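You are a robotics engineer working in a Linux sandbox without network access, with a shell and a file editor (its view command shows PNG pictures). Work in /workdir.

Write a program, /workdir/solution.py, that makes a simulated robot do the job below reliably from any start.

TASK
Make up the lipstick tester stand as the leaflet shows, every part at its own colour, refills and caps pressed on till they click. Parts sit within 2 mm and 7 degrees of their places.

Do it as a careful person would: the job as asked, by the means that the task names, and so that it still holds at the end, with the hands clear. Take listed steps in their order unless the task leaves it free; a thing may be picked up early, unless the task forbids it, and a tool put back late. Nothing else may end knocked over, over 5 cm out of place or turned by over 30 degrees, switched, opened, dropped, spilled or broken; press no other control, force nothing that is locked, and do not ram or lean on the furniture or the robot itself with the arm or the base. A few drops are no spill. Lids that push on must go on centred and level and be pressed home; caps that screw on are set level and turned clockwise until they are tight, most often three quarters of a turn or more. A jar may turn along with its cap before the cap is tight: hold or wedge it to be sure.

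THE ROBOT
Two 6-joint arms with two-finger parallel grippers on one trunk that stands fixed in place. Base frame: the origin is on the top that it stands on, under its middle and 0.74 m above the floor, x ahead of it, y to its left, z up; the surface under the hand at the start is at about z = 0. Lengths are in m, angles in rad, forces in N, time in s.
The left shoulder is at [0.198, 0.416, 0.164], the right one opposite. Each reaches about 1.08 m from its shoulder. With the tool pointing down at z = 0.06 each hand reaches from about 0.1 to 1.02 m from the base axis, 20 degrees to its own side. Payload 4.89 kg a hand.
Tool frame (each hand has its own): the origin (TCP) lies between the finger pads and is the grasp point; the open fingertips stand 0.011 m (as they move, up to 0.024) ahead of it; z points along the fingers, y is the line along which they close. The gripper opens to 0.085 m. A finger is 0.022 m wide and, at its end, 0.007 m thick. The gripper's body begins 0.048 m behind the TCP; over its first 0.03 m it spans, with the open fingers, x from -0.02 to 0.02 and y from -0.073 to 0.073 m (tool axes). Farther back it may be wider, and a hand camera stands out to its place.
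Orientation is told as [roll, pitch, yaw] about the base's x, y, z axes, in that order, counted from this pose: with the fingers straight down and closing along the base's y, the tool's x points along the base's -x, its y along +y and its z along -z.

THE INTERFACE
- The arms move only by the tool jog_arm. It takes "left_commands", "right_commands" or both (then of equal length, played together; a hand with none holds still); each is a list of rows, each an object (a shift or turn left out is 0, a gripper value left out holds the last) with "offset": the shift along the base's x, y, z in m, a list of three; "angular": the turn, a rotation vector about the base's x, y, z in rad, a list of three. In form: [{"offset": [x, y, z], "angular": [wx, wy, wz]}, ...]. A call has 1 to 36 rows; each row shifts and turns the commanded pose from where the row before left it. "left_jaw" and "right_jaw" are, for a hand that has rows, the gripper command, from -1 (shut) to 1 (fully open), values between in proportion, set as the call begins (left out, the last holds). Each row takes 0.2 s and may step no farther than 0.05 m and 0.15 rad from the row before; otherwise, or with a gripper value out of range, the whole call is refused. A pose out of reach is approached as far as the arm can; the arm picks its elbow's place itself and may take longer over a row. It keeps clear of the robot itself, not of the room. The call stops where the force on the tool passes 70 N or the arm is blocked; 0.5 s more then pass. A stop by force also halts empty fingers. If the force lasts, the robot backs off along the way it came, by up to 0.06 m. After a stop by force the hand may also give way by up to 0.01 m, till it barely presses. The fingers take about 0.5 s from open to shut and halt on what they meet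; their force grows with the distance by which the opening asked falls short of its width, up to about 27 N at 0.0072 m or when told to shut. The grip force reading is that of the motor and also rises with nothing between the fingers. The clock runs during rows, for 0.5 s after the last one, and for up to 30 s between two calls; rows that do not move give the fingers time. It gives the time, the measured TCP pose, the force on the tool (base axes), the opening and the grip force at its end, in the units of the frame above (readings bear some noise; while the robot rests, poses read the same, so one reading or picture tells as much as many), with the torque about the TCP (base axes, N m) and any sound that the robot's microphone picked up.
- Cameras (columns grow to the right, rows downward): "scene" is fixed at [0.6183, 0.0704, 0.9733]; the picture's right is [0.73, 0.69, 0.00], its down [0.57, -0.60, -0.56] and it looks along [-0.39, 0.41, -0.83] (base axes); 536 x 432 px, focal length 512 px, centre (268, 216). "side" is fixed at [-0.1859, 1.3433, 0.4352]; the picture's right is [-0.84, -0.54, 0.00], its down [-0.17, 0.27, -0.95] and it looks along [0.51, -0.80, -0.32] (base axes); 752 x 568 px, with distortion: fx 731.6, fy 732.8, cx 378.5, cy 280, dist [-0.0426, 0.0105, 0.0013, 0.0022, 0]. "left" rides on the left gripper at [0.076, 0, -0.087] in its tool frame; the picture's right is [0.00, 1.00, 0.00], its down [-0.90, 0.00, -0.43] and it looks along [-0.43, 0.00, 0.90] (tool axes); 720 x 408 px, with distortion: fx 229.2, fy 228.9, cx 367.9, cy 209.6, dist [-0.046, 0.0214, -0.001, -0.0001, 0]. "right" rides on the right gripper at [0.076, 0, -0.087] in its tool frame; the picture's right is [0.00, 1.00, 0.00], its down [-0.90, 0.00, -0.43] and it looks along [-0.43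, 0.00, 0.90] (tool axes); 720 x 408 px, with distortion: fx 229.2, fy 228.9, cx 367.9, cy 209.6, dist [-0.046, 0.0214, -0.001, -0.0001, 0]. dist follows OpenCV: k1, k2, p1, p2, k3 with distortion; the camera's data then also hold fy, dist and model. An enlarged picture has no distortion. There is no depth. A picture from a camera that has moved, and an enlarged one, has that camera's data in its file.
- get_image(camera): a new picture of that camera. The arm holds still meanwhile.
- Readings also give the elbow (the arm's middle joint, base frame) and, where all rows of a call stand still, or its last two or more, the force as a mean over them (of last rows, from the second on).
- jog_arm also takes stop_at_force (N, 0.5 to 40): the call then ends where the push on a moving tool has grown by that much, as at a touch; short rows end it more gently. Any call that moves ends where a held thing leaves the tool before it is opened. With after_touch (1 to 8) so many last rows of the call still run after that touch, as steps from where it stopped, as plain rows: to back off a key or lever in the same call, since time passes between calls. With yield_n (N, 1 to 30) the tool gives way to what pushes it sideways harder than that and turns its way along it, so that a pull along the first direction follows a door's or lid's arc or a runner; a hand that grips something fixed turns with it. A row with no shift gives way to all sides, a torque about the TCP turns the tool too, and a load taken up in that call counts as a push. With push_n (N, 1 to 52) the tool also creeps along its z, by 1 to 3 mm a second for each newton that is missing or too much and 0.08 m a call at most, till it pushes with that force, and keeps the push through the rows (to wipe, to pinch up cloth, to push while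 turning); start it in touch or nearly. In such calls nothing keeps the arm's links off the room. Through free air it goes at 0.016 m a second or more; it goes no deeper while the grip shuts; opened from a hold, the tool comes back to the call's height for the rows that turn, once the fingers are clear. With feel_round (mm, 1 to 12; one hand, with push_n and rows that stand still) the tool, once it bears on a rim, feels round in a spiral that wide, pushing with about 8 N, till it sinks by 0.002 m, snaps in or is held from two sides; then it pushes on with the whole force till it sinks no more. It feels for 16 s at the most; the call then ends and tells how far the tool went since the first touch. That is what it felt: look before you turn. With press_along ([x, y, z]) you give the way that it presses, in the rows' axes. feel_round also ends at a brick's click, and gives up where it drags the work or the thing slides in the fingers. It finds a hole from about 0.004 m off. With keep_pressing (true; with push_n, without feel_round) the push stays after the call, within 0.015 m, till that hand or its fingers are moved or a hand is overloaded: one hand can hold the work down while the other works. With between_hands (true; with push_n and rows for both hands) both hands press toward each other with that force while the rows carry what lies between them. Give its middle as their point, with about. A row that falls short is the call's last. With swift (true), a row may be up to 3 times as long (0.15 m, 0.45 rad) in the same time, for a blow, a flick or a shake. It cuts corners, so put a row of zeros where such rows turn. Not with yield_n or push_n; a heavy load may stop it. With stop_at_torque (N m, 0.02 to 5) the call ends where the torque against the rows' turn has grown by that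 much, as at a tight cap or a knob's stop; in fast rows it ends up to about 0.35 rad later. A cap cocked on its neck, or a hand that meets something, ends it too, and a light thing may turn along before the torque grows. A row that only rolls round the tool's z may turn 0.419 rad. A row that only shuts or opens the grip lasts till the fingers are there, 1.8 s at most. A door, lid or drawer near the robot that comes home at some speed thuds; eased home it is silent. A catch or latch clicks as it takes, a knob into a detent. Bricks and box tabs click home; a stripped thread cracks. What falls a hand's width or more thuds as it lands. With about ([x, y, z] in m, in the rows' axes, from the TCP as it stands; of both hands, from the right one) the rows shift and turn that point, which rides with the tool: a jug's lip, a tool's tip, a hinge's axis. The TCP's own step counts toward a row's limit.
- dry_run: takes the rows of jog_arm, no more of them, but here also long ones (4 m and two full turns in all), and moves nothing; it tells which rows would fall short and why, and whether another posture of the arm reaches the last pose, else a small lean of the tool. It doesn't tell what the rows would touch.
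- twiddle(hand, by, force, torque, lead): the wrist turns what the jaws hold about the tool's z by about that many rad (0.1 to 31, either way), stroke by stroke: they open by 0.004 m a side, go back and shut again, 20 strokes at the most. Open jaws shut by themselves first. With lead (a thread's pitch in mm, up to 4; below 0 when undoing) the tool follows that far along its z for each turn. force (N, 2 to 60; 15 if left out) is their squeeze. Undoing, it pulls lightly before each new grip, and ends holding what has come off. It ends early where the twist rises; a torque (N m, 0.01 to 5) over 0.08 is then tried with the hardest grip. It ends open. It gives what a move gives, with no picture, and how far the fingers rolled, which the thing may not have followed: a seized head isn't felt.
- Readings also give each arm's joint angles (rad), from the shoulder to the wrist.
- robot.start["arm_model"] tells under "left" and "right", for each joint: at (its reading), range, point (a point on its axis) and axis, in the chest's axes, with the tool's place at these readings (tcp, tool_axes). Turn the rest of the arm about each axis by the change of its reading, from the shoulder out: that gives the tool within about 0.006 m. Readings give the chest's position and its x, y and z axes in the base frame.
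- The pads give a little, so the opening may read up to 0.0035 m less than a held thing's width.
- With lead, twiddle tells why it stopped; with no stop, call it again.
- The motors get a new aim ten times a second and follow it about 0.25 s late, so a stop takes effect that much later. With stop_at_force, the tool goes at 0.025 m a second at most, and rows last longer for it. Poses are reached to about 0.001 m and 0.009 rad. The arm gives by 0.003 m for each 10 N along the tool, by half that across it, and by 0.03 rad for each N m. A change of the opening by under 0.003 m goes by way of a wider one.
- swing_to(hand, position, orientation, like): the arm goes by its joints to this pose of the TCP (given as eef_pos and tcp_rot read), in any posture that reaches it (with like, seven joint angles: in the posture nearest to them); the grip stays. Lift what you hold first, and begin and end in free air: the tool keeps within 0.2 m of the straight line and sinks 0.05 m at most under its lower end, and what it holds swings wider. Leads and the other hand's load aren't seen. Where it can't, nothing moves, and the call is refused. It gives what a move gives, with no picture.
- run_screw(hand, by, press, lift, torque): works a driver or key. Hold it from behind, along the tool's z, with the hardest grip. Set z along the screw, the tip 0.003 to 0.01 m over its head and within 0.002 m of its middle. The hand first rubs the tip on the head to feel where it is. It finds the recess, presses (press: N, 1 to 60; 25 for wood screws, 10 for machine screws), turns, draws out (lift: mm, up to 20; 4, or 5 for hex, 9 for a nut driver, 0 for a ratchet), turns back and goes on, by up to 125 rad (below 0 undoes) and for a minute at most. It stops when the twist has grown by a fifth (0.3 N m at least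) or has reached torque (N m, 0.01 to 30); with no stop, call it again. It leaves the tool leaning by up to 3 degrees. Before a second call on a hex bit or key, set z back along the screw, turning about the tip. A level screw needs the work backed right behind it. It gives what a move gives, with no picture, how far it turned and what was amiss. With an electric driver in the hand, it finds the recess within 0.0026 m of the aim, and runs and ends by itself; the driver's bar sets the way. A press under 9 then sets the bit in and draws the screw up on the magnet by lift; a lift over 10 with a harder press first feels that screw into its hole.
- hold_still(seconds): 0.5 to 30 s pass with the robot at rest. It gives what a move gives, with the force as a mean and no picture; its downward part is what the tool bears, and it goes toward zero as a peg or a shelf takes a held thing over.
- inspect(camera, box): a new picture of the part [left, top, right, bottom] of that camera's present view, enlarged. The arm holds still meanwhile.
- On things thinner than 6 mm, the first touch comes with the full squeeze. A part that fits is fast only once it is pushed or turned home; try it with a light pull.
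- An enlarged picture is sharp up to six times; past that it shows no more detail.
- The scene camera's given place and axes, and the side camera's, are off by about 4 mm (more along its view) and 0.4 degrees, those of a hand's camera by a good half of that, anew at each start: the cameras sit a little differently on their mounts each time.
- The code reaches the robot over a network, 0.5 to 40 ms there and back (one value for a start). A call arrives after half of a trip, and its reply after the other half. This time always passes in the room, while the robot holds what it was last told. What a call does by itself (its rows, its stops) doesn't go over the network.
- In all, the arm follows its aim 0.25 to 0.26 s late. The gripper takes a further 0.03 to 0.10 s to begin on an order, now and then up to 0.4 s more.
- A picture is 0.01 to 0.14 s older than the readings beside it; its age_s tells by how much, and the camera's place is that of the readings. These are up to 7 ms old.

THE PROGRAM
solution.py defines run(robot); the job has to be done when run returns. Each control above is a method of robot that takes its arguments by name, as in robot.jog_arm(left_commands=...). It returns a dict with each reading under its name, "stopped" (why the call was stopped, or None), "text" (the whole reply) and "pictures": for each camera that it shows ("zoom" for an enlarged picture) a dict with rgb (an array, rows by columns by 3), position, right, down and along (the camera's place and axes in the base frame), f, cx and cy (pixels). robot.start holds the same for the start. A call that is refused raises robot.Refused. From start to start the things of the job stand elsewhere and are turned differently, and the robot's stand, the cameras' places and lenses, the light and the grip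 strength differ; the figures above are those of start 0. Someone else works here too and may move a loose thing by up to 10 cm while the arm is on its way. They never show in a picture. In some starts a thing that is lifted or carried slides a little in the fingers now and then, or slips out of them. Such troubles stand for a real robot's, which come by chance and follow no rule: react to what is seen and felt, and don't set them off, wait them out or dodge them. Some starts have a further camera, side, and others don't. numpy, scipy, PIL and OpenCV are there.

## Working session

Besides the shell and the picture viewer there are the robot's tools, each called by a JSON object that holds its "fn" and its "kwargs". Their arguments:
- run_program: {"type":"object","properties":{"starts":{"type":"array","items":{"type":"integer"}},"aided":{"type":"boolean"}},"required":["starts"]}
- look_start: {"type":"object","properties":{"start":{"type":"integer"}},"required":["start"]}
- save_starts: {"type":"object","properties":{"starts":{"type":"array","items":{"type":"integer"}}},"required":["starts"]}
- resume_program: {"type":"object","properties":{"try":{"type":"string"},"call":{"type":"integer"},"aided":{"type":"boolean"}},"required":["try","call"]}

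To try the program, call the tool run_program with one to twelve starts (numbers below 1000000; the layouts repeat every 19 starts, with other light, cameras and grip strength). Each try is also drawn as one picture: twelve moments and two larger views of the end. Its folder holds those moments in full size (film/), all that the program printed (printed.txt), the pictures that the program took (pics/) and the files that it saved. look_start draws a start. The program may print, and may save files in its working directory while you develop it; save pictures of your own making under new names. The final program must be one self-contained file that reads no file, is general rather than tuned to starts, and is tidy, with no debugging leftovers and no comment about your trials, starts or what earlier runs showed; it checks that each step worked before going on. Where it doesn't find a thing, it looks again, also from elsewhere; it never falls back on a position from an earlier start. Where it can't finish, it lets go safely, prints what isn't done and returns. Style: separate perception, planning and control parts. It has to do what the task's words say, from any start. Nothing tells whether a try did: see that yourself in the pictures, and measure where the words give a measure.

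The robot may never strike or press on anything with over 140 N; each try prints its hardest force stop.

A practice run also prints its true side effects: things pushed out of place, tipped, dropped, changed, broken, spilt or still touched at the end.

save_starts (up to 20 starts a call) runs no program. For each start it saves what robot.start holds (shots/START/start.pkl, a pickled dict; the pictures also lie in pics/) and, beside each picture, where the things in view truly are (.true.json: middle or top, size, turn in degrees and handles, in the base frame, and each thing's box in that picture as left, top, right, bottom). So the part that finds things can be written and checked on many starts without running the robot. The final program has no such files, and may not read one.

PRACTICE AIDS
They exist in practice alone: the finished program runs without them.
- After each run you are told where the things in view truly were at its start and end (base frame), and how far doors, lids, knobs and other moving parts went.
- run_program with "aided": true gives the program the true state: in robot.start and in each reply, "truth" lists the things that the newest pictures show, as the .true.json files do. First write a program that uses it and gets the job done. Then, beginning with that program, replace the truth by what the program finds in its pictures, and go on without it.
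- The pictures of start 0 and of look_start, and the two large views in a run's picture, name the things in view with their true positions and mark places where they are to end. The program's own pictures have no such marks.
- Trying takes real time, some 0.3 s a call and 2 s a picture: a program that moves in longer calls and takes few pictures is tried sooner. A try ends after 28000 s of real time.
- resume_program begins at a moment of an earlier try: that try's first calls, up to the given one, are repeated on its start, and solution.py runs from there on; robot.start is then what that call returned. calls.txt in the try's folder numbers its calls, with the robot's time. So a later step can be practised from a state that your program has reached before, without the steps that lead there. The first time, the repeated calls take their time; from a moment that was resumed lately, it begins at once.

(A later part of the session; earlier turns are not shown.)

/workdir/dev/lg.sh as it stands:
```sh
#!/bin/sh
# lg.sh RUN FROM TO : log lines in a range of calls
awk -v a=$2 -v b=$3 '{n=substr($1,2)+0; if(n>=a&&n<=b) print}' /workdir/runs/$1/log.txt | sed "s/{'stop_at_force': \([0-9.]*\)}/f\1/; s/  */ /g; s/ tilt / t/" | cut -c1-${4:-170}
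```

{"fn": "run_program", "kwargs": {"starts": [159,150,152], "aided": true}}

```text
start 159: the program ran to its end; ended at 601 s after 343 calls; force stops 0; side effects: none; picture: runs/031_start159/film.png
truly, at the start (base frame, m): black tester stand middle [0.289, 0.63, 0.013], turned 1.0 degrees; red lipstick case middle [0.355, 0.888, 0.018], turned -10.0 degrees; orange lipstick case middle [0.48, 0.561, 0.018], turned -136.0 degrees; pink lipstick case middle [0.295, 0.806, 0.018], turned 34.0 degrees; purple lipstick case middle [0.228, 0.772, 0.018], turned -51.0 degrees; cream header sign middle [0.414, 0.37, 0.055], turned -111.0 degrees; red-topped cap middle [0.478, 0.918, 0.024], turned 40.0 degrees; orange lipstick refill middle [0.193, 0.454, 0.031], turned -76.0 degrees; orange-topped cap middle [0.461, 0.755, 0.024], turned -98.0 degrees; pink lipstick refill middle [0.338, 0.385, 0.031], turned 76.0 degrees; pink-topped cap middle [0.34, 0.789, 0.024], turned -12.0 degrees; purple lipstick refill middle [0.29, 0.395, 0.031], turned -150.0 degrees; purple-topped cap middle [0.408, 0.816, 0.024], turned 13.0 degrees; leaflet middle [0.639, 0.025, 0.133], turned -90.0 degrees; spray pump middle [0.355, 0.13, 0.057], turned -90.0 degrees; pump holder middle [0.355, 0.13, 0.041], turned -90.0 degrees
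truly, at the end (base frame, m): black tester stand middle [0.289, 0.63, 0.013], turned 1.0 degrees; red lipstick case middle [0.219, 0.616, 0.03], turned 92.0 degrees; orange lipstick case middle [0.266, 0.618, 0.03], turned 1.0 degrees; pink lipstick case middle [0.312, 0.619, 0.03], turned -89.0 degrees; purple lipstick case middle [0.358, 0.62, 0.03], turned -89.0 degrees; cream header sign middle [0.288, 0.666, 0.062], turned 1.0 degrees; red lipstick refill middle [0.219, 0.616, 0.059], turned 26.0 degrees; red-topped cap middle [0.219, 0.616, 0.074], turned -154.0 degrees; orange lipstick refill middle [0.266, 0.618, 0.059], turned 31.0 degrees; orange-topped cap middle [0.266, 0.618, 0.074], turned 23.0 degrees; pink lipstick refill middle [0.312, 0.619, 0.059], turned 77.0 degrees; pink-topped cap middle [0.312, 0.619, 0.074], turned -132.0 degrees; purple lipstick refill middle [0.358, 0.62, 0.059], turned -43.0 degrees; purple-topped cap middle [0.358, 0.62, 0.074], turned -1.0 degrees; leaflet middle [0.629, 0.624, 0.133], turned -92.0 degrees; slotted sign holder middle [0.414, 0.37, 0.009], turned -111.0 degrees
#293 507s feel_round 
The tester stand is made up.
#343 601s end cpu 54 rss 229

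start 150: the program ran to its end; ended at 811 s after 440 calls; force stops 0; side effects: none; picture: runs/031_start150/film.png
truly, at the start (base frame, m): black tester stand middle [0.25, 0.615, 0.013], turned -86.0 degrees; red lipstick case middle [0.526, 0.85, 0.018], turned 145.0 degrees; orange lipstick case middle [0.438, 0.566, 0.018], turned 111.0 degrees; pink lipstick case middle [0.216, 0.759, 0.018], turned -146.0 degrees; purple lipstick case middle [0.409, 0.731, 0.018], turned 31.0 degrees; cream header sign middle [0.431, 0.219, 0.055], turned -97.0 degrees; red lipstick refill middle [0.161, 0.309, 0.031], turned 71.0 degrees; red-topped cap middle [0.415, 0.792, 0.024], turned -157.0 degrees; orange lipstick refill middle [0.187, 0.409, 0.031], turned -148.0 degrees; orange-topped cap middle [0.319, 0.752, 0.024], turned 89.0 degrees; pink lipstick refill middle [0.294, 0.203, 0.039], turned -83.0 degrees; pink-topped cap middle [0.374, 0.68, 0.024], turned 2.0 degrees; purple lipstick refill middle [0.33, 0.429, 0.031], turned -33.0 degrees; purple-topped cap middle [0.375, 0.635, 0.024], turned 159.0 degrees; spray pump middle [0.355, 0.08, 0.057], turned -90.0 degrees; leaflet middle [0.639, -0.025, 0.133], turned -90.0 degrees
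truly, at the end (base frame, m): black tester stand middle [0.25, 0.615, 0.013], turned -86.0 degrees; red lipstick case middle [0.233, 0.683, 0.03], turned -86.0 degrees; orange lipstick case middle [0.237, 0.637, 0.03], turned -176.0 degrees; pink lipstick case middle [0.24, 0.591, 0.03], turned -177.0 degrees; purple lipstick case middle [0.242, 0.546, 0.03], turned -86.0 degrees; cream header sign middle [0.285, 0.617, 0.062], turned -86.0 degrees; red lipstick refill middle [0.233, 0.683, 0.059], turned -150.0 degrees; red-topped cap middle [0.233, 0.683, 0.074], turned -63.0 degrees; orange lipstick refill middle [0.237, 0.637, 0.059], turned -84.0 degrees; orange-topped cap middle [0.237, 0.637, 0.074], turned -131.0 degrees; pink lipstick refill middle [0.24, 0.591, 0.059], turned -65.0 degrees; pink-topped cap middle [0.24, 0.591, 0.074], turned 50.0 degrees; purple lipstick refill middle [0.242, 0.546, 0.059], turned -106.0 degrees; purple-topped cap middle [0.242, 0.546, 0.074], turned -3.0 degrees; leaflet middle [0.63, 0.572, 0.133], turned -90.0 degrees; refill holder middle [0.267, 0.224, 0.014], turned -83.0 degrees
#155 269s feel_round 
#165 284s feel_round 
#181 317s TROUBLE the part does not go in
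The tester stand is made up.
#440 811s end cpu 74 rss 229

start 152: the program ran to its end; ended at 655 s after 367 calls; force stops 0; side effects: none; picture: runs/031_start152/film.png
truly, at the start (base frame, m): black tester stand middle [0.293, 0.58, 0.013], turned -105.0 degrees; red lipstick case middle [0.135, 0.521, 0.018], turned 45.0 degrees; orange lipstick case middle [0.313, 0.858, 0.018], turned 140.0 degrees; pink lipstick case middle [0.297, 0.797, 0.018], turned -73.0 degrees; purple lipstick case middle [0.44, 0.567, 0.018], turned -23.0 degrees; cream header sign middle [0.434, 0.323, 0.055], turned -88.0 degrees; red lipstick refill middle [0.107, 0.288, 0.031], turned -58.0 degrees; red-topped cap middle [0.427, 0.835, 0.024], turned 105.0 degrees; orange lipstick refill middle [0.051, 0.268, 0.009], turned -17.0 degrees; orange-topped cap middle [0.47, 0.665, 0.024], turned 40.0 degrees; pink lipstick refill middle [0.368, 0.187, 0.031], turned 2.0 degrees; pink-topped cap middle [0.371, 0.779, 0.024], turned 117.0 degrees; purple lipstick refill middle [0.368, 0.258, 0.031], turned -164.0 degrees; purple-topped cap middle [0.306, 0.736, 0.024], turned 80.0 degrees; leaflet middle [0.639, -0.025, 0.133], turned -90.0 degrees; pump holder middle [0.355, 0.08, 0.041], turned -90.0 degrees
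truly, at the end (base frame, m): black tester stand middle [0.294, 0.58, 0.013], turned -105.0 degrees; red lipstick case middle [0.301, 0.65, 0.03], turned 75.0 degrees; orange lipstick case middle [0.288, 0.606, 0.03], turned -105.0 degrees; pink lipstick case middle [0.276, 0.562, 0.03], turned -105.0 degrees; purple lipstick case middle [0.265, 0.517, 0.03], turned 165.0 degrees; cream header sign middle [0.329, 0.571, 0.062], turned -105.0 degrees; red lipstick refill middle [0.301, 0.65, 0.059], turned 91.0 degrees; red-topped cap middle [0.301, 0.65, 0.074], turned 180.0 degrees; orange lipstick refill middle [0.288, 0.606, 0.059], turned -55.0 degrees; orange-topped cap middle [0.288, 0.606, 0.074], turned 86.0 degrees; pink lipstick refill middle [0.276, 0.562, 0.059], turned 31.0 degrees; pink-topped cap middle [0.276, 0.562, 0.074], turned 90.0 degrees; purple lipstick refill middle [0.265, 0.517, 0.059], turned -44.0 degrees; purple-topped cap middle [0.265, 0.517, 0.074], turned -55.0 degrees; leaflet middle [0.62, 0.546, 0.133], turned -93.0 degrees; slotted sign holder middle [0.433, 0.323, 0.009], turned -88.0 degrees
#129 223s feel_round 
#282 504s feel_round 
The tester stand is made up.
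#367 655s end cpu 52 rss 229
```

```bash
cd /workdir && sh dev/lg.sh 031_start159 298 343 170; echo; sh dev/lg.sh 031_start150 138 215 170
```

```text
#299 515s see_stand stand s0.95 d(-0.1 -0.0 0.0) a(0.0 0.0 -0.0) err (-0.6 0.1 0.0) t0/0
#299 515s see_seated 1 purple cap s0.84 d(-0.1 0.3 -0.5) a(0.0 0.0 0.0) err (-0.4 0.1 -0.5) t0/0
#299 515s bring_home [('sign', '')]
#299 515s transfer c0.9 lean -10 doubt 0.0 direct True
#302 521s see_loose sign s0.97 d(-0.8 -2.5 0.0) a(0.0 0.0 -0.1) err (-0.4 -0.7 0.0) t0/0
#304 525s jog f4 (414.0 373.2 112.7) F (-0.2 0.6 -0.2) w22.1 
#305 526s jog f4 (414.6 371.4 104.7) F (0.1 0.0 0.1) w22.1 
#307 527s see_gripped sign s0.89 d(-0.2 -0.7 -0.2) a(0.0 0.0 0.0) err (-0.4 -1.5 -0.2) t0/0
#308 530s line_up 
#310 535s see_held sign s0.88 d(-0.6 0.0 -11.1) a(-0.0 0.2 0.0) err (1.5 0.3 -11.4) t0/0
#310 535s see_stand stand s0.88 d(0.3 0.1 0.0) a(0.0 0.0 0.1) err (-0.3 0.2 0.0) t0/0
#312 537s see_held sign s0.86 d(0.2 0.1 -0.2) a(0.0 -0.1 -0.0) err (0.5 0.4 -11.8) t0/0
#312 537s see_stand stand s0.88 d(0.1 0.0 0.0) a(0.0 0.0 0.0) err (-0.2 0.2 0.0) t0/0
#314 542s jog f4 (285.8 665.8 146.2) F (0.4 -0.6 -0.2) w3.8 
#315 542s see_held sign s0.83 d(0.2 0.1 -0.0) a(0.0 -0.1 0.0) err (1.3 -0.0 -12.1) t0/0
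#315 542s see_stand same
#316 544s press_home 
#317 549s jog f5 (286.2 665.7 114.9) F (0.4 0.9 -0.4) w3.8 
#318 552s line_up 
#320 553s see_held sign s0.88 d(0.1 -0.0 -0.3) a(0.0 -0.0 0.0) err (0.9 0.2 -11.7) t0/0
#320 553s see_stand stand s0.89 d(0.9 -0.5 0.0) a(0.0 0.0 -0.1) err (0.7 -0.3 0.0) t0/0
#322 558s jog f4 (286.6 665.1 146.3) F (-0.5 0.1 0.2) w3.8 
#323 558s see_held sign s0.91 d(0.1 -0.1 -0.1) a(0.0 -0.1 -0.0) err (0.6 0.4 -12.4) t0/0
#323 558s see_stand same
#324 559s press_home 
#325 565s jog f5 (286.9 666.4 115.0) F (0.1 -0.3 0.3) w3.8 
#325 565s release 
#329 568s see_stand same
#329 568s see_seated 1 None
#329 568s stand_views 
#335 582s see_stand stand s0.95 d(-1.2 0.2 0.0) a(0.0 0.0 -0.0) err (-0.5 -0.1 0.0) t0/0
#335 582s see_stand same
#335 582s see_stand stand s0.96 d(-1.4 0.4 0.0) a(0.0 0.0 0.1) err (-0.7 0.1 0.0) t0/0
#335 582s see_seated 3 sign s0.88 d(0.2 -0.1 -0.5) a(-0.0 -0.0 -0.0) err (-0.2 -0.1 -0.5) t0/0
#335 582s review 
#335 582s stand_views 
#341 597s see_stand stand s0.98 d(-0.1 -0.1 0.0) a(0.0 0.0 0.0) err (-0.6 -0.1 0.0) t0/0
#341 597s see_stand same
#341 597s see_stand stand s0.97 d(0.3 -0.2 0.0) a(0.0 0.0 -0.1) err (-0.2 -0.2 0.0) t0/0
#341 597s see_seated 3 orange cap s0.66 d(0.2 0.4 0.4) a(0.0 0.0 0.0) err (0.1 -0.4 0.4) t0/0
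#341 597s see_seated 3 pink cap s0.71 d(0.1 0.2 0.4) a(0.0 0.0 0.0) err (-0.1 -0.5 0.4) t0/0
#341 597s see_seated 3 purple cap s0.74 d(-0.2 0.3 0.3) a(0.0 0.0 0.0) err (-0.4 -0.2 0.3) t0/0
#341 597s see_seated 3 red cap s0.79 d(-0.5 0.0 0.3) a(0.0 0.0 0.0) err (0.4 0.1 0.3) t0/0
#341 597s see_seated 3 sign s0.92 d(0.1 0.0 -0.5) a(-0.0 -0.0 -0.0) err (-0.2 -0.2 -0.5) t0/0
#343 601s end cpu 54 rss 229

#139 245s see_stand stand s0.98 d(0.0 -0.0 0.0) a(0.0 0.0 -0.0) err (-0.5 -0.9 0.0) t0/0
#139 245s see_seated 1 red case s0.96 d(-0.4 -0.2 0.0) a(0.0 0.0 0.0) err (-0.2 0.0 0.0) t0/0
#139 245s bring_home [('refill', 'purple')]
#139 245s transfer c0.7 lean 10 doubt 0.0 direct True
#142 250s see_loose purple refill s0.77 d(1.9 1.3 0.0) a(0.0 0.0 0.0) err (-0.2 -0.1 0.5) t0/0
#144 254s jog f4 (329.7 432.8 56.7) F (-0.2 0.0 0.3) w34.4 
#145 255s jog f4 (329.8 432.0 49.1) F (0.2 0.0 -0.4) w34.4 
#147 256s see_gripped purple refill s0.65 d(0.2 0.1 0.0) a(0.0 0.0 0.0) err (-0.2 0.0 0.5) t0/0
#148 258s line_up 
#150 262s see_held purple refill s0.82 d(0.0 -0.0 0.0) a(0.0 -0.0 0.0) err (-0.2 -0.3 0.2) t0/0
#150 262s see_stand stand s0.91 d(0.1 0.7 0.0) a(0.0 0.0 0.0) err (-0.5 -0.2 0.0) t0/0
#152 266s jog f4 (244.2 547.1 105.1) F (0.8 -0.1 0.0) w15.4 
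#153 266s see_held purple refill s0.76 d(0.0 -0.0 0.0) a(0.0 -0.0 0.0) err (-0.1 -0.8 -0.1) t0/0
#153 266s see_stand stand s0.85 d(-0.0 0.2 0.0) a(0.0 0.0 -0.0) err (-0.5 0.1 0.0) t0/0
#154 267s press_home 
#155 269s jog f5 (244.3 548.5 102.9) F (-1.4 1.0 3.3) w15.4 STOP 4 touch 
#155 269s feel_round 
#156 273s jog {'push_n': 8, 'feel_round': 5, 'press_along': [0, 0, -1]} (244.3 550.5 97.8) F (-0.1 0.4 1.9) w15.4 STOP 3 it sank and bears again, or is held from two side
#157 274s jog f5 (244.7 550.8 97.0) F (-0.6 0.9 2.3) w15.4 STOP 5 touch 
#158 276s line_up 
#160 277s see_held purple refill s0.82 d(-0.0 0.0 0.0) a(-0.0 0.0 -0.0) err (0.2 0.1 0.6) t0/0
#160 277s see_stand stand s0.91 d(0.1 -0.2 0.0) a(0.0 0.0 0.0) err (-0.4 -0.1 0.0) t0/0
#162 281s jog f4 (244.1 547.4 105.2) F (0.3 -0.8 0.3) w15.4 
#163 281s see_held purple refill s0.77 d(-0.0 -0.0 0.0) a(0.0 -0.0 -0.0) err (-0.3 -0.4 0.0) t0/0
#163 281s see_stand stand s0.88 d(0.3 0.3 0.0) a(0.0 0.0 -0.0) err (-0.1 0.2 0.0) t0/0
#164 283s press_home 
#165 284s jog f5 (243.9 548.1 103.2) F (-0.3 1.0 1.5) w15.4 STOP 3 touch 
#165 284s feel_round 
#166 287s jog {'push_n': 8, 'feel_round': 5, 'press_along': [0, 0, -1]} (242.9 549.3 97.2) F (-1.2 0.0 1.2) w15.4 STOP 3 it sank and bears again, or is held from two side
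#167 289s jog f5 (243.4 550.5 96.2) F (0.3 0.8 1.2) w15.4 STOP 5 touch 
#168 290s set_down 
#170 294s see_held purple refill s0.69 d(-0.0 0.0 0.0) a(0.0 -0.0 -0.0) err (-0.1 -0.7 0.6) t0/0
#171 296s jog f3 (388.4 481.0 57.4) F (0.3 0.0 -1.3) w15.4 
#172 299s jog f2 (388.7 481.1 49.8) F (0.5 -0.5 -0.1) w15.4 STOP 10 touch 
#175 302s review 
#175 302s stand_views 
#181 317s see_stand stand s0.94 d(-0.6 -0.9 0.0) a(0.0 0.0 0.1) err (-0.7 -0.7 0.0) t0/0
#181 317s see_stand stand s0.96 d(-0.5 -0.8 0.0) a(0.0 0.0 -0.0) err (-0.6 -0.6 0.0) t0/0
#181 317s see_stand stand s0.88 d(-1.0 -0.6 0.0) a(0.0 0.0 -0.1) err (-1.2 -0.4 0.0) t0/0
#181 317s see_seated 3 orange case s0.88 d(-0.3 -0.3 0.5) a(0.0 0.0 0.0) err (-0.5 0.3 0.5) t0/0
#181 317s see_seated 3 pink case s0.83 d(-0.3 -0.2 0.6) a(0.0 0.0 0.0) err (-0.7 -0.5 0.6) t0/0
#181 317s see_seated 3 None
#181 317s see_seated 3 red case s0.79 d(-0.6 -0.3 0.3) a(0.0 0.0 0.0) err (-0.7 0.2 0.3) t0/0
#181 317s TROUBLE the part does not go in
#181 317s bring_home [('case', 'purple')]
#181 317s search [('case', 'purple')]
#189 342s locate_stand stand s0.92 d(0.3 0.3 0.0) a(0.0 0.0 -0.0) err (-0.6 -0.3 0.0) t0/0
#189 342s find_parts orange refill 0.83 err (-0.8 -0.5 0.5) t0/0; red cap 0.75 err (0.5 0.3 0.0) tilt 0/0; orange cap 0.74 err (0.7 0.2 0.0) tilt 0/0; pink cap 0.72 err (
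#189 342s stand_views 
#195 359s see_stand stand s0.96 d(0.0 -0.5 0.0) a(0.0 0.0 -0.0) err (-0.5 -0.8 0.0) t0/0
#195 359s see_stand stand s0.91 d(-0.2 -0.7 0.0) a(0.0 0.0 -0.1) err (-0.7 -1.0 0.0) t0/0
#195 359s see_stand stand s0.85 d(-0.4 0.2 0.0) a(0.0 0.0 -0.1) err (-0.9 -0.1 0.0) t0/0
#195 359s see_seated 3 None
#195 359s leads (0.242 0.540) (0.032 0.712) (0.007 0.321) (0.095 0.227) (0.132 0.435) (0.049 0.331) | true [([0.247, 0.539, 0.038], 53)]
#202 379s find_parts purple case 0.71 err (-0.0 -0.1 -0.5) t54/53
#202 379s transfer c6.8 lean 44 doubt 2.8 direct True
#205 390s see_loose purple case s0.49 d(-0.1 -0.1 0.0) a(0.0 0.0 0.0) err (-0.1 -0.2 -0.5) t54/53
#211 406s find_parts purple case 0.69 err (0.9 -0.5 0.8) t53/53
#211 406s transfer c5.3 lean 44 doubt 1.9 direct True
#213 412s see_loose purple case s0.55 d(0.5 0.3 0.0) a(0.0 0.0 0.0) err (1.4 -0.3 0.8) t53/53
#215 416s jog f4 (269.7 546.2 66.6) F (-0.1 -0.2 -0.1) w31.7 
```

```bash
cd /workdir && ls && ls dev src src_v1 && wc -l src/* && diff -r src src_v1 && echo same; ls tries 2>/dev/null | tail -30
```

```text
build.sh
col1.py
col2.py
col3.py
col4.py
dev
e1.py
e2.py
exp_head.py
geo1.py
geo2.py
hm.py
hm2.py
kin0.py
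kin_core.py
mont.py
obs.pkl
pics
runs
shots
solution.py
src
src_v1
start0
t1.py
v
dev:
a.txt
b.txt
c1.py
c2.py
c3.py
c4.py
chaos.py
col.pkl
core.py
db.py
e1.py
e10.py
e2.py
e3.py
e4.py
e5.py
e6.py
e7.py
e8.py
e9.py
ed.py
eq.py
ev.sh
f1.py
f2.py
f3.py
final_v1.py
g1.py
g10.py
g11.py
g12.py
g13.py
g14.py
g15.py
g16.py
g17.py
g18.py
g19.py
g2.py
g20.py
g3.py
g3b.py
g4.py
g5.py
g6.py
g7.py
g8.py
g9.py
h0.py
h1.py
h2.py
h3.py
held.pkl
k_head.py
k_lean.py
k_rim.py
k_shallow.py
k_sign.py
lg.sh
lib.py
lint.py
m1.py
m2.py
m3.py
mkscenes.py
mkstate.py
o1.txt
o2.txt
old_core.py
p1.py
pk.py
pl1.py
pl2.py
pl3.py
pl4.py
rec.py
resume.py
rl.py
s1.py
s2.py
s3.py
s4.py
s5.py
scenes.pkl
scenes_old.pkl
sh.py
sl.py
state.pkl
strip.py
survey_run.py
t0.py
t1.py
t10.py
t11.py
t12.py
t2.py
t3.py
t4.py
t5.py
t6.py
t7.py
t8.py
t9.py
t_kin.py
tr.py
v1.py
wrap.py
x0.py
x1.py

src:
a_base.py
b_things.py
c_see.py
d_fine.py
e_map.py
f_plan.py
g_hand.py
h_job.py

src_v1:
a_base.py
b_things.py
c_see.py
d_fine.py
e_map.py
f_plan.py
g_hand.py
h_job.py
   284 src/a_base.py
   117 src/b_things.py
   361 src/c_see.py
   330 src/d_fine.py
   389 src/e_map.py
   485 src/f_plan.py
   127 src/g_hand.py
   476 src/h_job.py
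  2569 total
same
```

```bash
cd /workdir && cat src/h_job*
```

```text
# Rings round the arm's base from which the table is surveyed: reach, height and bearings in degrees.
SURVEY_RINGS = ((0.30, 0.24, np.linspace(110, -85, 8)), (0.48, 0.30, np.linspace(-72, 75, 7)))
FAR_RING = (0.70, 0.30, (-48, -62))

# The forces at which one push after another stops while a part is pressed home.
PRESSES = (5, 12, 17, 24)
MOST_SETBACKS = 9


class NoHold(Trouble):
    """The fingers cannot get at a part."""


class Job:
    """The steps of the leaflet, each checked by eye and by feel."""

    def __init__(self, robot):
        self.hand, self.idle = Hand(robot, "left"), Hand(robot, "right")
        self.faults = (Trouble, robot.Refused, ValueError, IndexError, cv2.error)
        self.scene, self.others = None, TRUNK
        self.held, self.in_hand = None, None
        self.lost, self.setbacks, self.doubts, self.moves = set(), Counter(), Counter(), Counter()

    # ----- Looking

    def park_idle_arm(self):
        """Raises the right arm out of the left one's way."""
        last = np.r_[PARKED, self.idle.q[5]]
        first = np.r_[self.idle.q[0], last[1:3], last[2] + 0.6, last[4:]]
        self.idle.swing(*self.idle.arm.links(np.array([first, last]))["pose"])
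        self.others = TRUNK + self.idle.arm.capsules(self.idle.q)

    def ring_views(self, ring, earlier=()):
        """Views from a circle round the arm's base, as far as it lies over the table and can be reached."""
        reach, height, azimuths = ring
        views = []
        for azimuth in np.radians(azimuths):
            pose = survey_pose(self.hand.arm.base, reach, azimuth, height)
            below = origin(pose) * (1, 1, 0) + circle(0.08, 12)
            if self.scene:
                if not self.scene.table[footprint(below)].any() or not self.try_to_go(pose):
                    continue
            elif not earlier or max(view.sample("table", below).mean() for view in earlier) > 0.2:
                self.hand.swing(pose)
            else:
                continue
            views.append(self.hand.view())
        return views

    def views_of(self, thing, count, height, zoom=False):
        """Views of a thing from several sides."""
        poses = self.planner(thing.key).viewpoints(thing, self.hand.opening, self.hand.q, count, height, self.load())
        return [self.hand.view(thing.corners if zoom else None) for pose in poses if self.try_to_go(pose)]

    def first_survey(self):
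        """Finds the stand, the parts and the clutter, and calibrates the camera on the stand."""
        camera, base = self.hand.camera, self.hand.arm.base
        views = self.ring_views(SURVEY_RINGS[0])
        camera.balance(views)
        views += self.ring_views(SURVEY_RINGS[1], views)
        stand, colours = find_stand(views)
        if not stand:
            views += self.ring_views(FAR_RING, views)
            stand, colours = find_stand(views)
        if not stand:
            raise Trouble("the stand is not to be seen")
        stand = calibrate(camera, stand, best_views(views, stand.middle, 6))
        self.scene = survey_scene(views, stand, colours, [base, self.idle.arm.base])
        places = [(part.middle - base)[:2] for part in self.scene.loose.values()]
        if len(places) < sum(map(len, STEPS)) or any(norm(place) > 0.56 and place[1] < 0 for place in places):
            views += self.ring_views(FAR_RING)
            self.scene = survey_scene(views, stand, colours, [base, self.idle.arm.base])
        close = self.views_of(stand, 3, 0.17, zoom=True)
        if all(see_stand(view, self.scene) for view in close):
            self.scene.stand = calibrate(camera, stand, close + best_views(views, stand.middle, 3))
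        else:
            self.find_stand_again()

    def find_stand_again(self):
        """Looks down on the stand; tells whether it has moved."""
        last = self.scene.stand
        for count in (1, 3):
            stand = locate_stand(self.views_of(last, count, 0.24), self.scene)
            if stand:
                self.scene.stand = stand
                view = self.hand.view(stand.corners)
                self.scene.stand = see_stand(view, self.scene, self.held and self.carried) or stand
                return norm(stand.corners - last.corners).max() > 0.003
        raise Trouble("the stand is not to be seen")

    def finds(self, key, views, enough):
        """Notes the loose parts that some views show; tells whether this one is among them."""
        if len(views) < 2:
            return False
        found = [part for part in find_parts(views, self.scene)
                 if (part.score > enough if part.key == key else self.scene.is_news(part) and shown_whole(part, views))]
        self.scene.note(found)
        return any(part.key == key for part in found)

    def finds_at(self, key, spot):
        """Looks closely at a place; tells whether this part is there."""
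        if key == SIGN:
            views = self.views_of(spot, 4, 0.17, zoom=spot.score > 0.5)
            part = len(views) > 1 and find_fallen_sign(views, self.scene, spot.middle)
        else:
            views = self.views_of(spot, 3, 0.125, zoom=True)
            part = len(views) > 1 and key[0] == "cap" and find_upturned_cap(key[1], views, self.scene, spot.middle)
        if part and part.score > 0.55:
            self.scene.note([part])
            return True
        return key != SIGN and self.finds(key, views, 0.3)

    def search(self, key):
        """Looks for a part round where it was, then all over the table, and closely at all that may be it."""
        scene, last = self.scene, self.scene.loose.get(key)
        for everywhere in (False, True) if last else (True,):
            if everywhere:
                views = [view for ring in (*SURVEY_RINGS, FAR_RING) for view in self.ring_views(ring)]
            else:
                views = self.views_of(last, 4, 0.2)
            if len(views) < 2:
                continue
            scene.stand = locate_stand(views, scene) or scene.stand
            if key[0] == "refill":
                scene.note_rack(find_rack(views))
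            if self.finds(key, views, 0.55):
                return
            if key != SIGN and (everywhere or norm(last.middle - scene.seat(*key).middle) < 0.1):
                seated = see_seated(key, self.stand_views(), scene)
                if seated:
                    return scene.note([seated])
            for spot in leads(key, views, scene)[:3]:
                if self.finds_at(key, spot):
                    return scene.searched.clear()
                scene.searched.append(spot)
            if everywhere and self.finds(key, views, 0.25):
                return
        del scene.searched[:-6]
        raise Trouble("a part is not to be seen")

    def stand_views(self):
        """Close views of the stand and of all that is in it."""
        views = self.views_of(replace(self.scene.stand, kind="display"), 3, 0.19, zoom=True)
        seen = [see_stand(view, self.scene) for view in views]
        if not views or not all(seen):
            self.find_stand_again()
            return self.views_of(replace(self.scene.stand, kind="display"), 3, 0.19, zoom=True)
        self.scene.stand = fit_edges(self.scene.stand, views, "xyw", self.scene.fixtures()[1:])
        return views

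    def review(self):
        """Looks whether all that was seated is still home; what is not has to be done again."""
        views, good = self.stand_views(), True
        for key in self.scene.topmost():
            seen = see_seated(key, views, self.scene)
            if not is_home(seen, self.scene) and self.doubts[key, "review"] < 2:
                self.doubts[key, "review"] += 1
                self.scene.loose[key] = seen or self.scene.seat(*key)
                self.scene.seated.remove(key)
                self.lost |= set() if seen else {key}
                good = False
        return good

    # ----- Moving

    def planner(self, key=None):
        return Planner(self.hand.arm, self.others, self.scene, key or (self.held.key if self.held else None))

    @property
    def carried(self):
        """The held part where it is now."""
        return replace(self.held, pose=self.hand.pose @ self.in_hand)

    def load(self):
        """Points on the held part in the tool's frame, or None."""
        return load_points(self.carried, self.hand.pose) if self.held else None

    def try_to_go(self, goal):
        """Travels to a tool pose, if there is a free way."""
        legs = self.planner().route(self.hand.aim, goal, self.hand.opening, self.load())
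        if legs:
            arrived = self.hand.travel(legs)
            self.check_grip()
            if not arrived:
                raise Trouble("the arm did not get where it was sent")
        return bool(legs)

    def go(self, goal):
        """Travels to a tool pose."""
        if not self.try_to_go(goal):
            raise Trouble("there is no free way")

    def check_grip(self):
        """Notes where a part left the fingers, if it has."""
        if self.held and not fills(self.hand.opening, self.carried, self.hand.pose):
            part, self.held = self.carried, None
            self.scene.loose[part.key] = replace(part, pose=shifted(part.pose, -part.corners[:, 2].min() * Z))
            raise Trouble("the part is not in the fingers")

    def doubt(self, part, why):
        """Gives up an attempt over a doubtful picture; after two, a part that searches keep finding is trusted."""
        self.doubts[part.key, why] += 1
        if self.doubts[part.key, why] <= 2 or part.score < 0.45:
            if part.score < 0.45:
                self.scene.rejected.append(part)
            raise Trouble(why)
        return part

    # ----- Handling

    def approach(self, key, homeward):
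        """Brings the open fingers before a part; gives it, the grip's pose and whether it can go straight home."""
        hand, part, views, examined = self.hand, self.scene.loose[key], [], key == SIGN
        for _ in range(5):
            planner = self.planner(key)
            if self.scene.over_seat(part):
                seat = self.scene.seat(*key)
                proud = (origin(part.pose) - origin(seat.pose)) * Z
                part = replace(part, pose=shifted(nearest_like(seat, part.pose), proud))
                plan = planner.pressing(part, hand.q)
            else:
                plan = planner.transfer(part, hand.q, 8.0 * self.moves[key], homeward)[1]
            if plan is None:
                raise NoHold("there is no way to take the part")
            pose, hold, direct = plan
            if abs(hand.opening - hold.opening) > 0.002:
                hand.set_opening(hold.opening)
            if self.scene.over_seat(part) or not posture(part):
                self.go(backed(pose, HOVER))
                return part, pose, direct
            in_sight = planner.sight(backed(pose, HOVER)[None], part)[0] > 0.6
            lookouts = [] if in_sight else planner.viewpoints(part, hand.opening, hand.q, 1, 0.125)
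            self.go(lookouts[0] if lookouts else backed(pose, HOVER))
            views.append(hand.view(None if key == SIGN else part.corners))
            seen = see_loose(part, views[-1], self.scene, views[:-1]) or self.doubt(part, "the part is not where it was")
            self.scene.note([replace(seen, score=part.score)])
            if seen.score < 0.6 and not examined:
                examined = True
                self.finds_at(key, seen)
            elif norm(seen.middle - part.middle) < 0.005 and norm(rotvec(axes(seen.pose) @ axes(part.pose).T)) < 0.15:
                if lookouts:
                    self.go(backed(pose, HOVER))
                return self.scene.loose[key], seen.pose @ np.linalg.inv(part.pose) @ pose, direct
            part = self.scene.loose[key]
        raise Trouble("the part does not hold still")

    def grip(self, part, pose):
        """Closes the fingers on a part and sees how it sits in them; backs off if anything is amiss."""
        hand, opening = self.hand, self.hand.opening
        hand.shift_to(backed(pose, HOVER - 0.01), SLOW)
        try:
            if not hand.shift_to(backed(pose, 0.008), SLOW, stop_at_force=4) or not hand.shift_to(pose, 2 * CREEP, stop_at_force=4):
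                if norm(origin(hand.pose) - origin(pose)) > 0.004:
                    raise Trouble("the fingers met something")
            hand.set_opening(0)
            if not fills(hand.opening, part, hand.pose):
                raise Trouble("the fingers did not close on the part")
            in_sight = posture(part) and self.planner(part.key).sight(hand.pose[None], part)[0] > 0.6
            part = clamped(part, hand.pose, hand.opening)
            if in_sight:
                part = see_gripped(part, hand.view(part.corners)) or self.doubt(part, "the part is not seen in the fingers")
            self.held, self.in_hand = part, np.linalg.inv(hand.pose) @ part.pose
        except Trouble:
            hand.set_opening(opening)
            hand.shift_to(backed(pose, HOVER), SLOW)
            raise

    def look_at_held(self, view):
        """Learns from a view how the part now sits in the fingers."""
        seen = see_held(self.carried, view) or self.carried
        self.in_hand = np.linalg.inv(view.tool) @ seen.pose

    def let_go(self, lift):
        """Opens the fingers a little and draws them straight up, or straight back if one is under the part."""
        self.scene.loose[self.held.key] = self.carried
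        self.lost.discard(self.held.key)
        self.hand.set_opening(max(self.hand.opening, span(self.carried, self.hand.pose)) + AJAR)
        self.held = None
        way = Z if abs(self.hand.aim[2, 1]) < 0.5 else -self.hand.aim[:3, 2]
        self.hand.shift_to(shifted(self.hand.aim, 0.015 * way), SLOW)
        self.hand.shift_to(shifted(self.hand.aim, (lift - 0.015) * way), GENTLE)

    def set_down(self):
        """Stands or lays the held part on a free spot of the table, or else puts it back where it was."""
        goal = self.held.pose
        if self.held.kind != "sign":
            cost, spot = self.planner().setting_down(self.carried, np.linalg.inv(self.in_hand), self.hand.q)
            goal = spot if np.isfinite(cost) else goal
        self.moves[self.held.key] += 1
        self.go(shifted(goal, 0.04 * Z) @ np.linalg.inv(self.in_hand))
        self.look_at_held(self.hand.view(self.carried.corners))
        pose, part = goal @ np.linalg.inv(self.in_hand), replace(self.held, pose=goal)
        if self.hand.shift_to(shifted(pose, 0.008 * Z), SLOW, stop_at_force=3):
            self.hand.shift_to(shifted(pose, -0.004 * Z), CREEP, stop_at_force=2)
        self.let_go(0.04)
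        self.scene.note([part])

    def line_up(self):
        """Brings the held part just over its seat; gives the tool's pose with the part home."""
        hand, kind, key = self.hand, self.held.kind, self.held.key
        goal, stand_checked = None, False
        for _ in range(8):
            hold = np.linalg.inv(self.in_hand)
            if goal is None:
                (cost, goal), height = self.planner().fitting(self.held, hold, hand.q), SAFE_HEIGHT
                if not np.isfinite(cost):
                    raise Trouble("the part cannot go home in this hold")
            pose = shifted(goal, (height - SEAT[kind]) * Z) @ hold
            if height == SAFE_HEIGHT:
                self.go(pose)
            else:
                hand.shift_to(frame(origin(pose) * (1, 1, 0) + origin(hand.aim)[2] * Z, axes(pose)), SLOW)
                hand.shift_to(pose, SLOW, stop_at_force=4)
                self.check_grip()
            view = hand.view(np.concatenate([self.carried.corners, swatch_middles(self.scene.stand.pose)]))
            self.look_at_held(view)
            if key == SIGN and height == SAFE_HEIGHT:
                self.in_hand = np.linalg.inv(view.tool) @ by_its_end(self.carried, view).pose
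            stand = see_stand(view, self.scene, self.carried)
            if not stand_checked and (stand is None or stand is self.scene.stand and height == SAFE_HEIGHT):
                stand_checked, goal = not self.find_stand_again(), None
                continue
            self.scene.stand = stand or self.scene.stand
            goal = nearest_like(self.scene.seat(*key), self.carried.pose)
            change = np.linalg.inv(pose) @ shifted(goal, (height - SEAT[kind]) * Z) @ np.linalg.inv(self.in_hand)
            if norm(origin(change)) > 0.006 or norm(rotvec(axes(change))) > 0.08:
                goal = None
            elif height == SAFE_HEIGHT:
                height = MOUTH[kind] + 0.008
            else:
                home = goal @ np.linalg.inv(self.in_hand)
                hand.shift_to(shifted(home, (MOUTH[kind] + 0.003 - SEAT[kind]) * Z), 2 * CREEP)
                return home
        raise Trouble("the part does not line up")

    def press_home(self, home):
        """Lowers the held part into its seat and presses until it is home or clicks; tells whether it did."""
        hand, snaps, felt_round = self.hand, self.held.kind in ("refill", "cap"), self.held.kind == "sign"
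        hand.clicked, presses = False, list(PRESSES)
        while presses:
            touched = not hand.shift_to(shifted(home, -0.008 * Z), CREEP, stop_at_force=presses.pop(0))
            self.check_grip()
            short = origin(hand.pose)[2] - origin(home)[2]
            if not touched or hand.clicked and snaps or short < 0.003 and not snaps:
                return touched or hand.clicked
            if short > 0.008:
                if felt_round:
                    return False
                felt_round = True
                hand.feel_round()
                self.check_grip()
                home = frame(origin(hand.pose) * (1, 1, 0) + origin(home)[2] * Z, axes(home))
                presses = list(PRESSES)
            elif not snaps and len(presses) < len(PRESSES) - 1:
                return True
        return True

    def release(self):
        """Lets go of a part in its seat, and sees that it is home."""
        key, scene = self.held.key, self.scene
        self.let_go(0.05 if key[0] in ("cap", "sign") else SAFE_HEIGHT - SEAT[key[0]] - 0.03)
        view = self.hand.view(np.concatenate([scene.seat(*key).corners, swatch_middles(scene.stand.pose)]))
        scene.stand = see_stand(view, scene, scene.seat(*key)) or scene.stand
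        seen = see_seated(key, [view], scene)
        if not is_home(seen, scene):
            seen = see_seated(key, self.stand_views(), scene)
        if not is_home(seen, scene) and self.doubts[key, "release"] < 2:
            self.doubts[key, "release"] += 1
            if seen is None:
                self.lost.add(key)
                raise Trouble("the part is not in its seat")
            return scene.note([seen])
        scene.seated.add(key)
        del scene.loose[key]

    def take(self, key, homeward=True):
        """Finds a part and grips it; tells whether it can go home in this hold."""
        if key in self.lost or key not in self.scene.loose:
            self.search(key)
        self.lost.add(key)
        part, pose, direct = self.approach(key, homeward)
        self.grip(part, pose)
        return direct

    def lift(self, height):
        self.hand.shift_to(shifted(self.hand.aim, height * Z), SLOW)
        self.check_grip()

    def make_room(self, key):
        """Moves the loose neighbour that keeps the fingers from a part."""
        other = self.planner(key).blocker(self.scene.loose[key], self.hand.q)
        if not other:
            raise Trouble("there is no way to take the part")
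        self.setbacks[key] += 1
        self.take(other.key, homeward=False)
        self.lift(rise(self.held))
        self.set_down()

    def slide_sign(self):
        """Slides the fallen sign toward the table's edge; the last stretch comes only after a fresh look."""
        hand, sign, planner = self.hand, self.scene.loose[SIGN], self.planner(SIGN)
        path = planner.slide_path(sign, hand.q)
        tools = [] if path is None else planner.dragging(sign, path if len(path) < 11 else path[:-5])
        if len(tools) < 2:
            raise Trouble("there is no way to take the sign")
        self.moves[SIGN] += 1
        hand.set_opening(FULL_OPENING)
        self.go(shifted(tools[0], 0.04 * Z))
        hand.shift_to(shifted(tools[0], -0.008 * Z), SLOW, stop_at_force=3)
        hand.drag(shifted(tools[1:], (origin(hand.aim) - origin(tools[0]))[2] * Z))
        self.scene.loose[SIGN] = replace(sign, pose=path[len(tools) - 1])

    def bring_home(self, key):
        """One attempt: takes a part, and either presses it home or puts it where it can be taken better."""
        try:
            direct = self.take(key)
        except NoHold:
            return self.slide_sign() if key == SIGN else self.make_room(key)
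        if self.scene.over_seat(self.held):
            self.press_home(shifted(self.hand.aim, (SEAT[key[0]] - origin(self.held.pose)[2]) * Z))
            return self.release()
        self.lift(rise(self.held))
        if not direct:
            return self.set_down()
        for last_try in (False, True):
            if self.press_home(self.line_up()) or key == SIGN and last_try:
                return self.release()
            self.lift(MOUTH[key[0]] + 0.02 - origin(self.carried.pose)[2])
        self.set_down()
        self.review()
        raise Trouble("the part does not go in")

    def empty_hand(self):
        """After a trouble: puts down what the fingers still hold."""
        for _ in range(2):
            with contextlib.suppress(*self.faults):
                if self.held:
                    self.set_down()
        if self.held:
            self.hand.shift_to(shifted(self.hand.aim, -self.carried.corners[:, 2].min() * Z), SLOW, stop_at_force=3)
            self.let_go(0.06)

    def stand_back(self):
        """Takes the hand up, clear of everything."""
        with contextlib.suppress(*self.faults):
            if self.scene and not self.views_of(self.scene.stand, 1, 0.24):
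                self.lift(0.05)

    def work(self):
        """Does part after part until a last look finds all home, or one part has had too many setbacks."""
        self.park_idle_arm()
        self.first_survey()
        while True:
            key = next_part(self.scene, self.hand.arm.base, self.setbacks)
            if key is None and self.review() or self.setbacks[key] + self.moves[key] // 2 >= MOST_SETBACKS:
                return
            try:
                if key:
                    self.bring_home(key)
            except self.faults:
                self.setbacks[key] += 1
                self.empty_hand()


def run(robot):
    job = Job(robot)
    try:
        job.work()
    except job.faults as fault:
        print("Stopped:", fault)
    job.stand_back()
    seated = job.scene.seated if job.scene else set()
    undone = [f"{colour} {kind}".strip() for step in STEPS for kind, colour in step if (kind, colour) not in seated]
    print("Not done: " + ", ".join(undone) if undone else "The tester stand is made up.")
```

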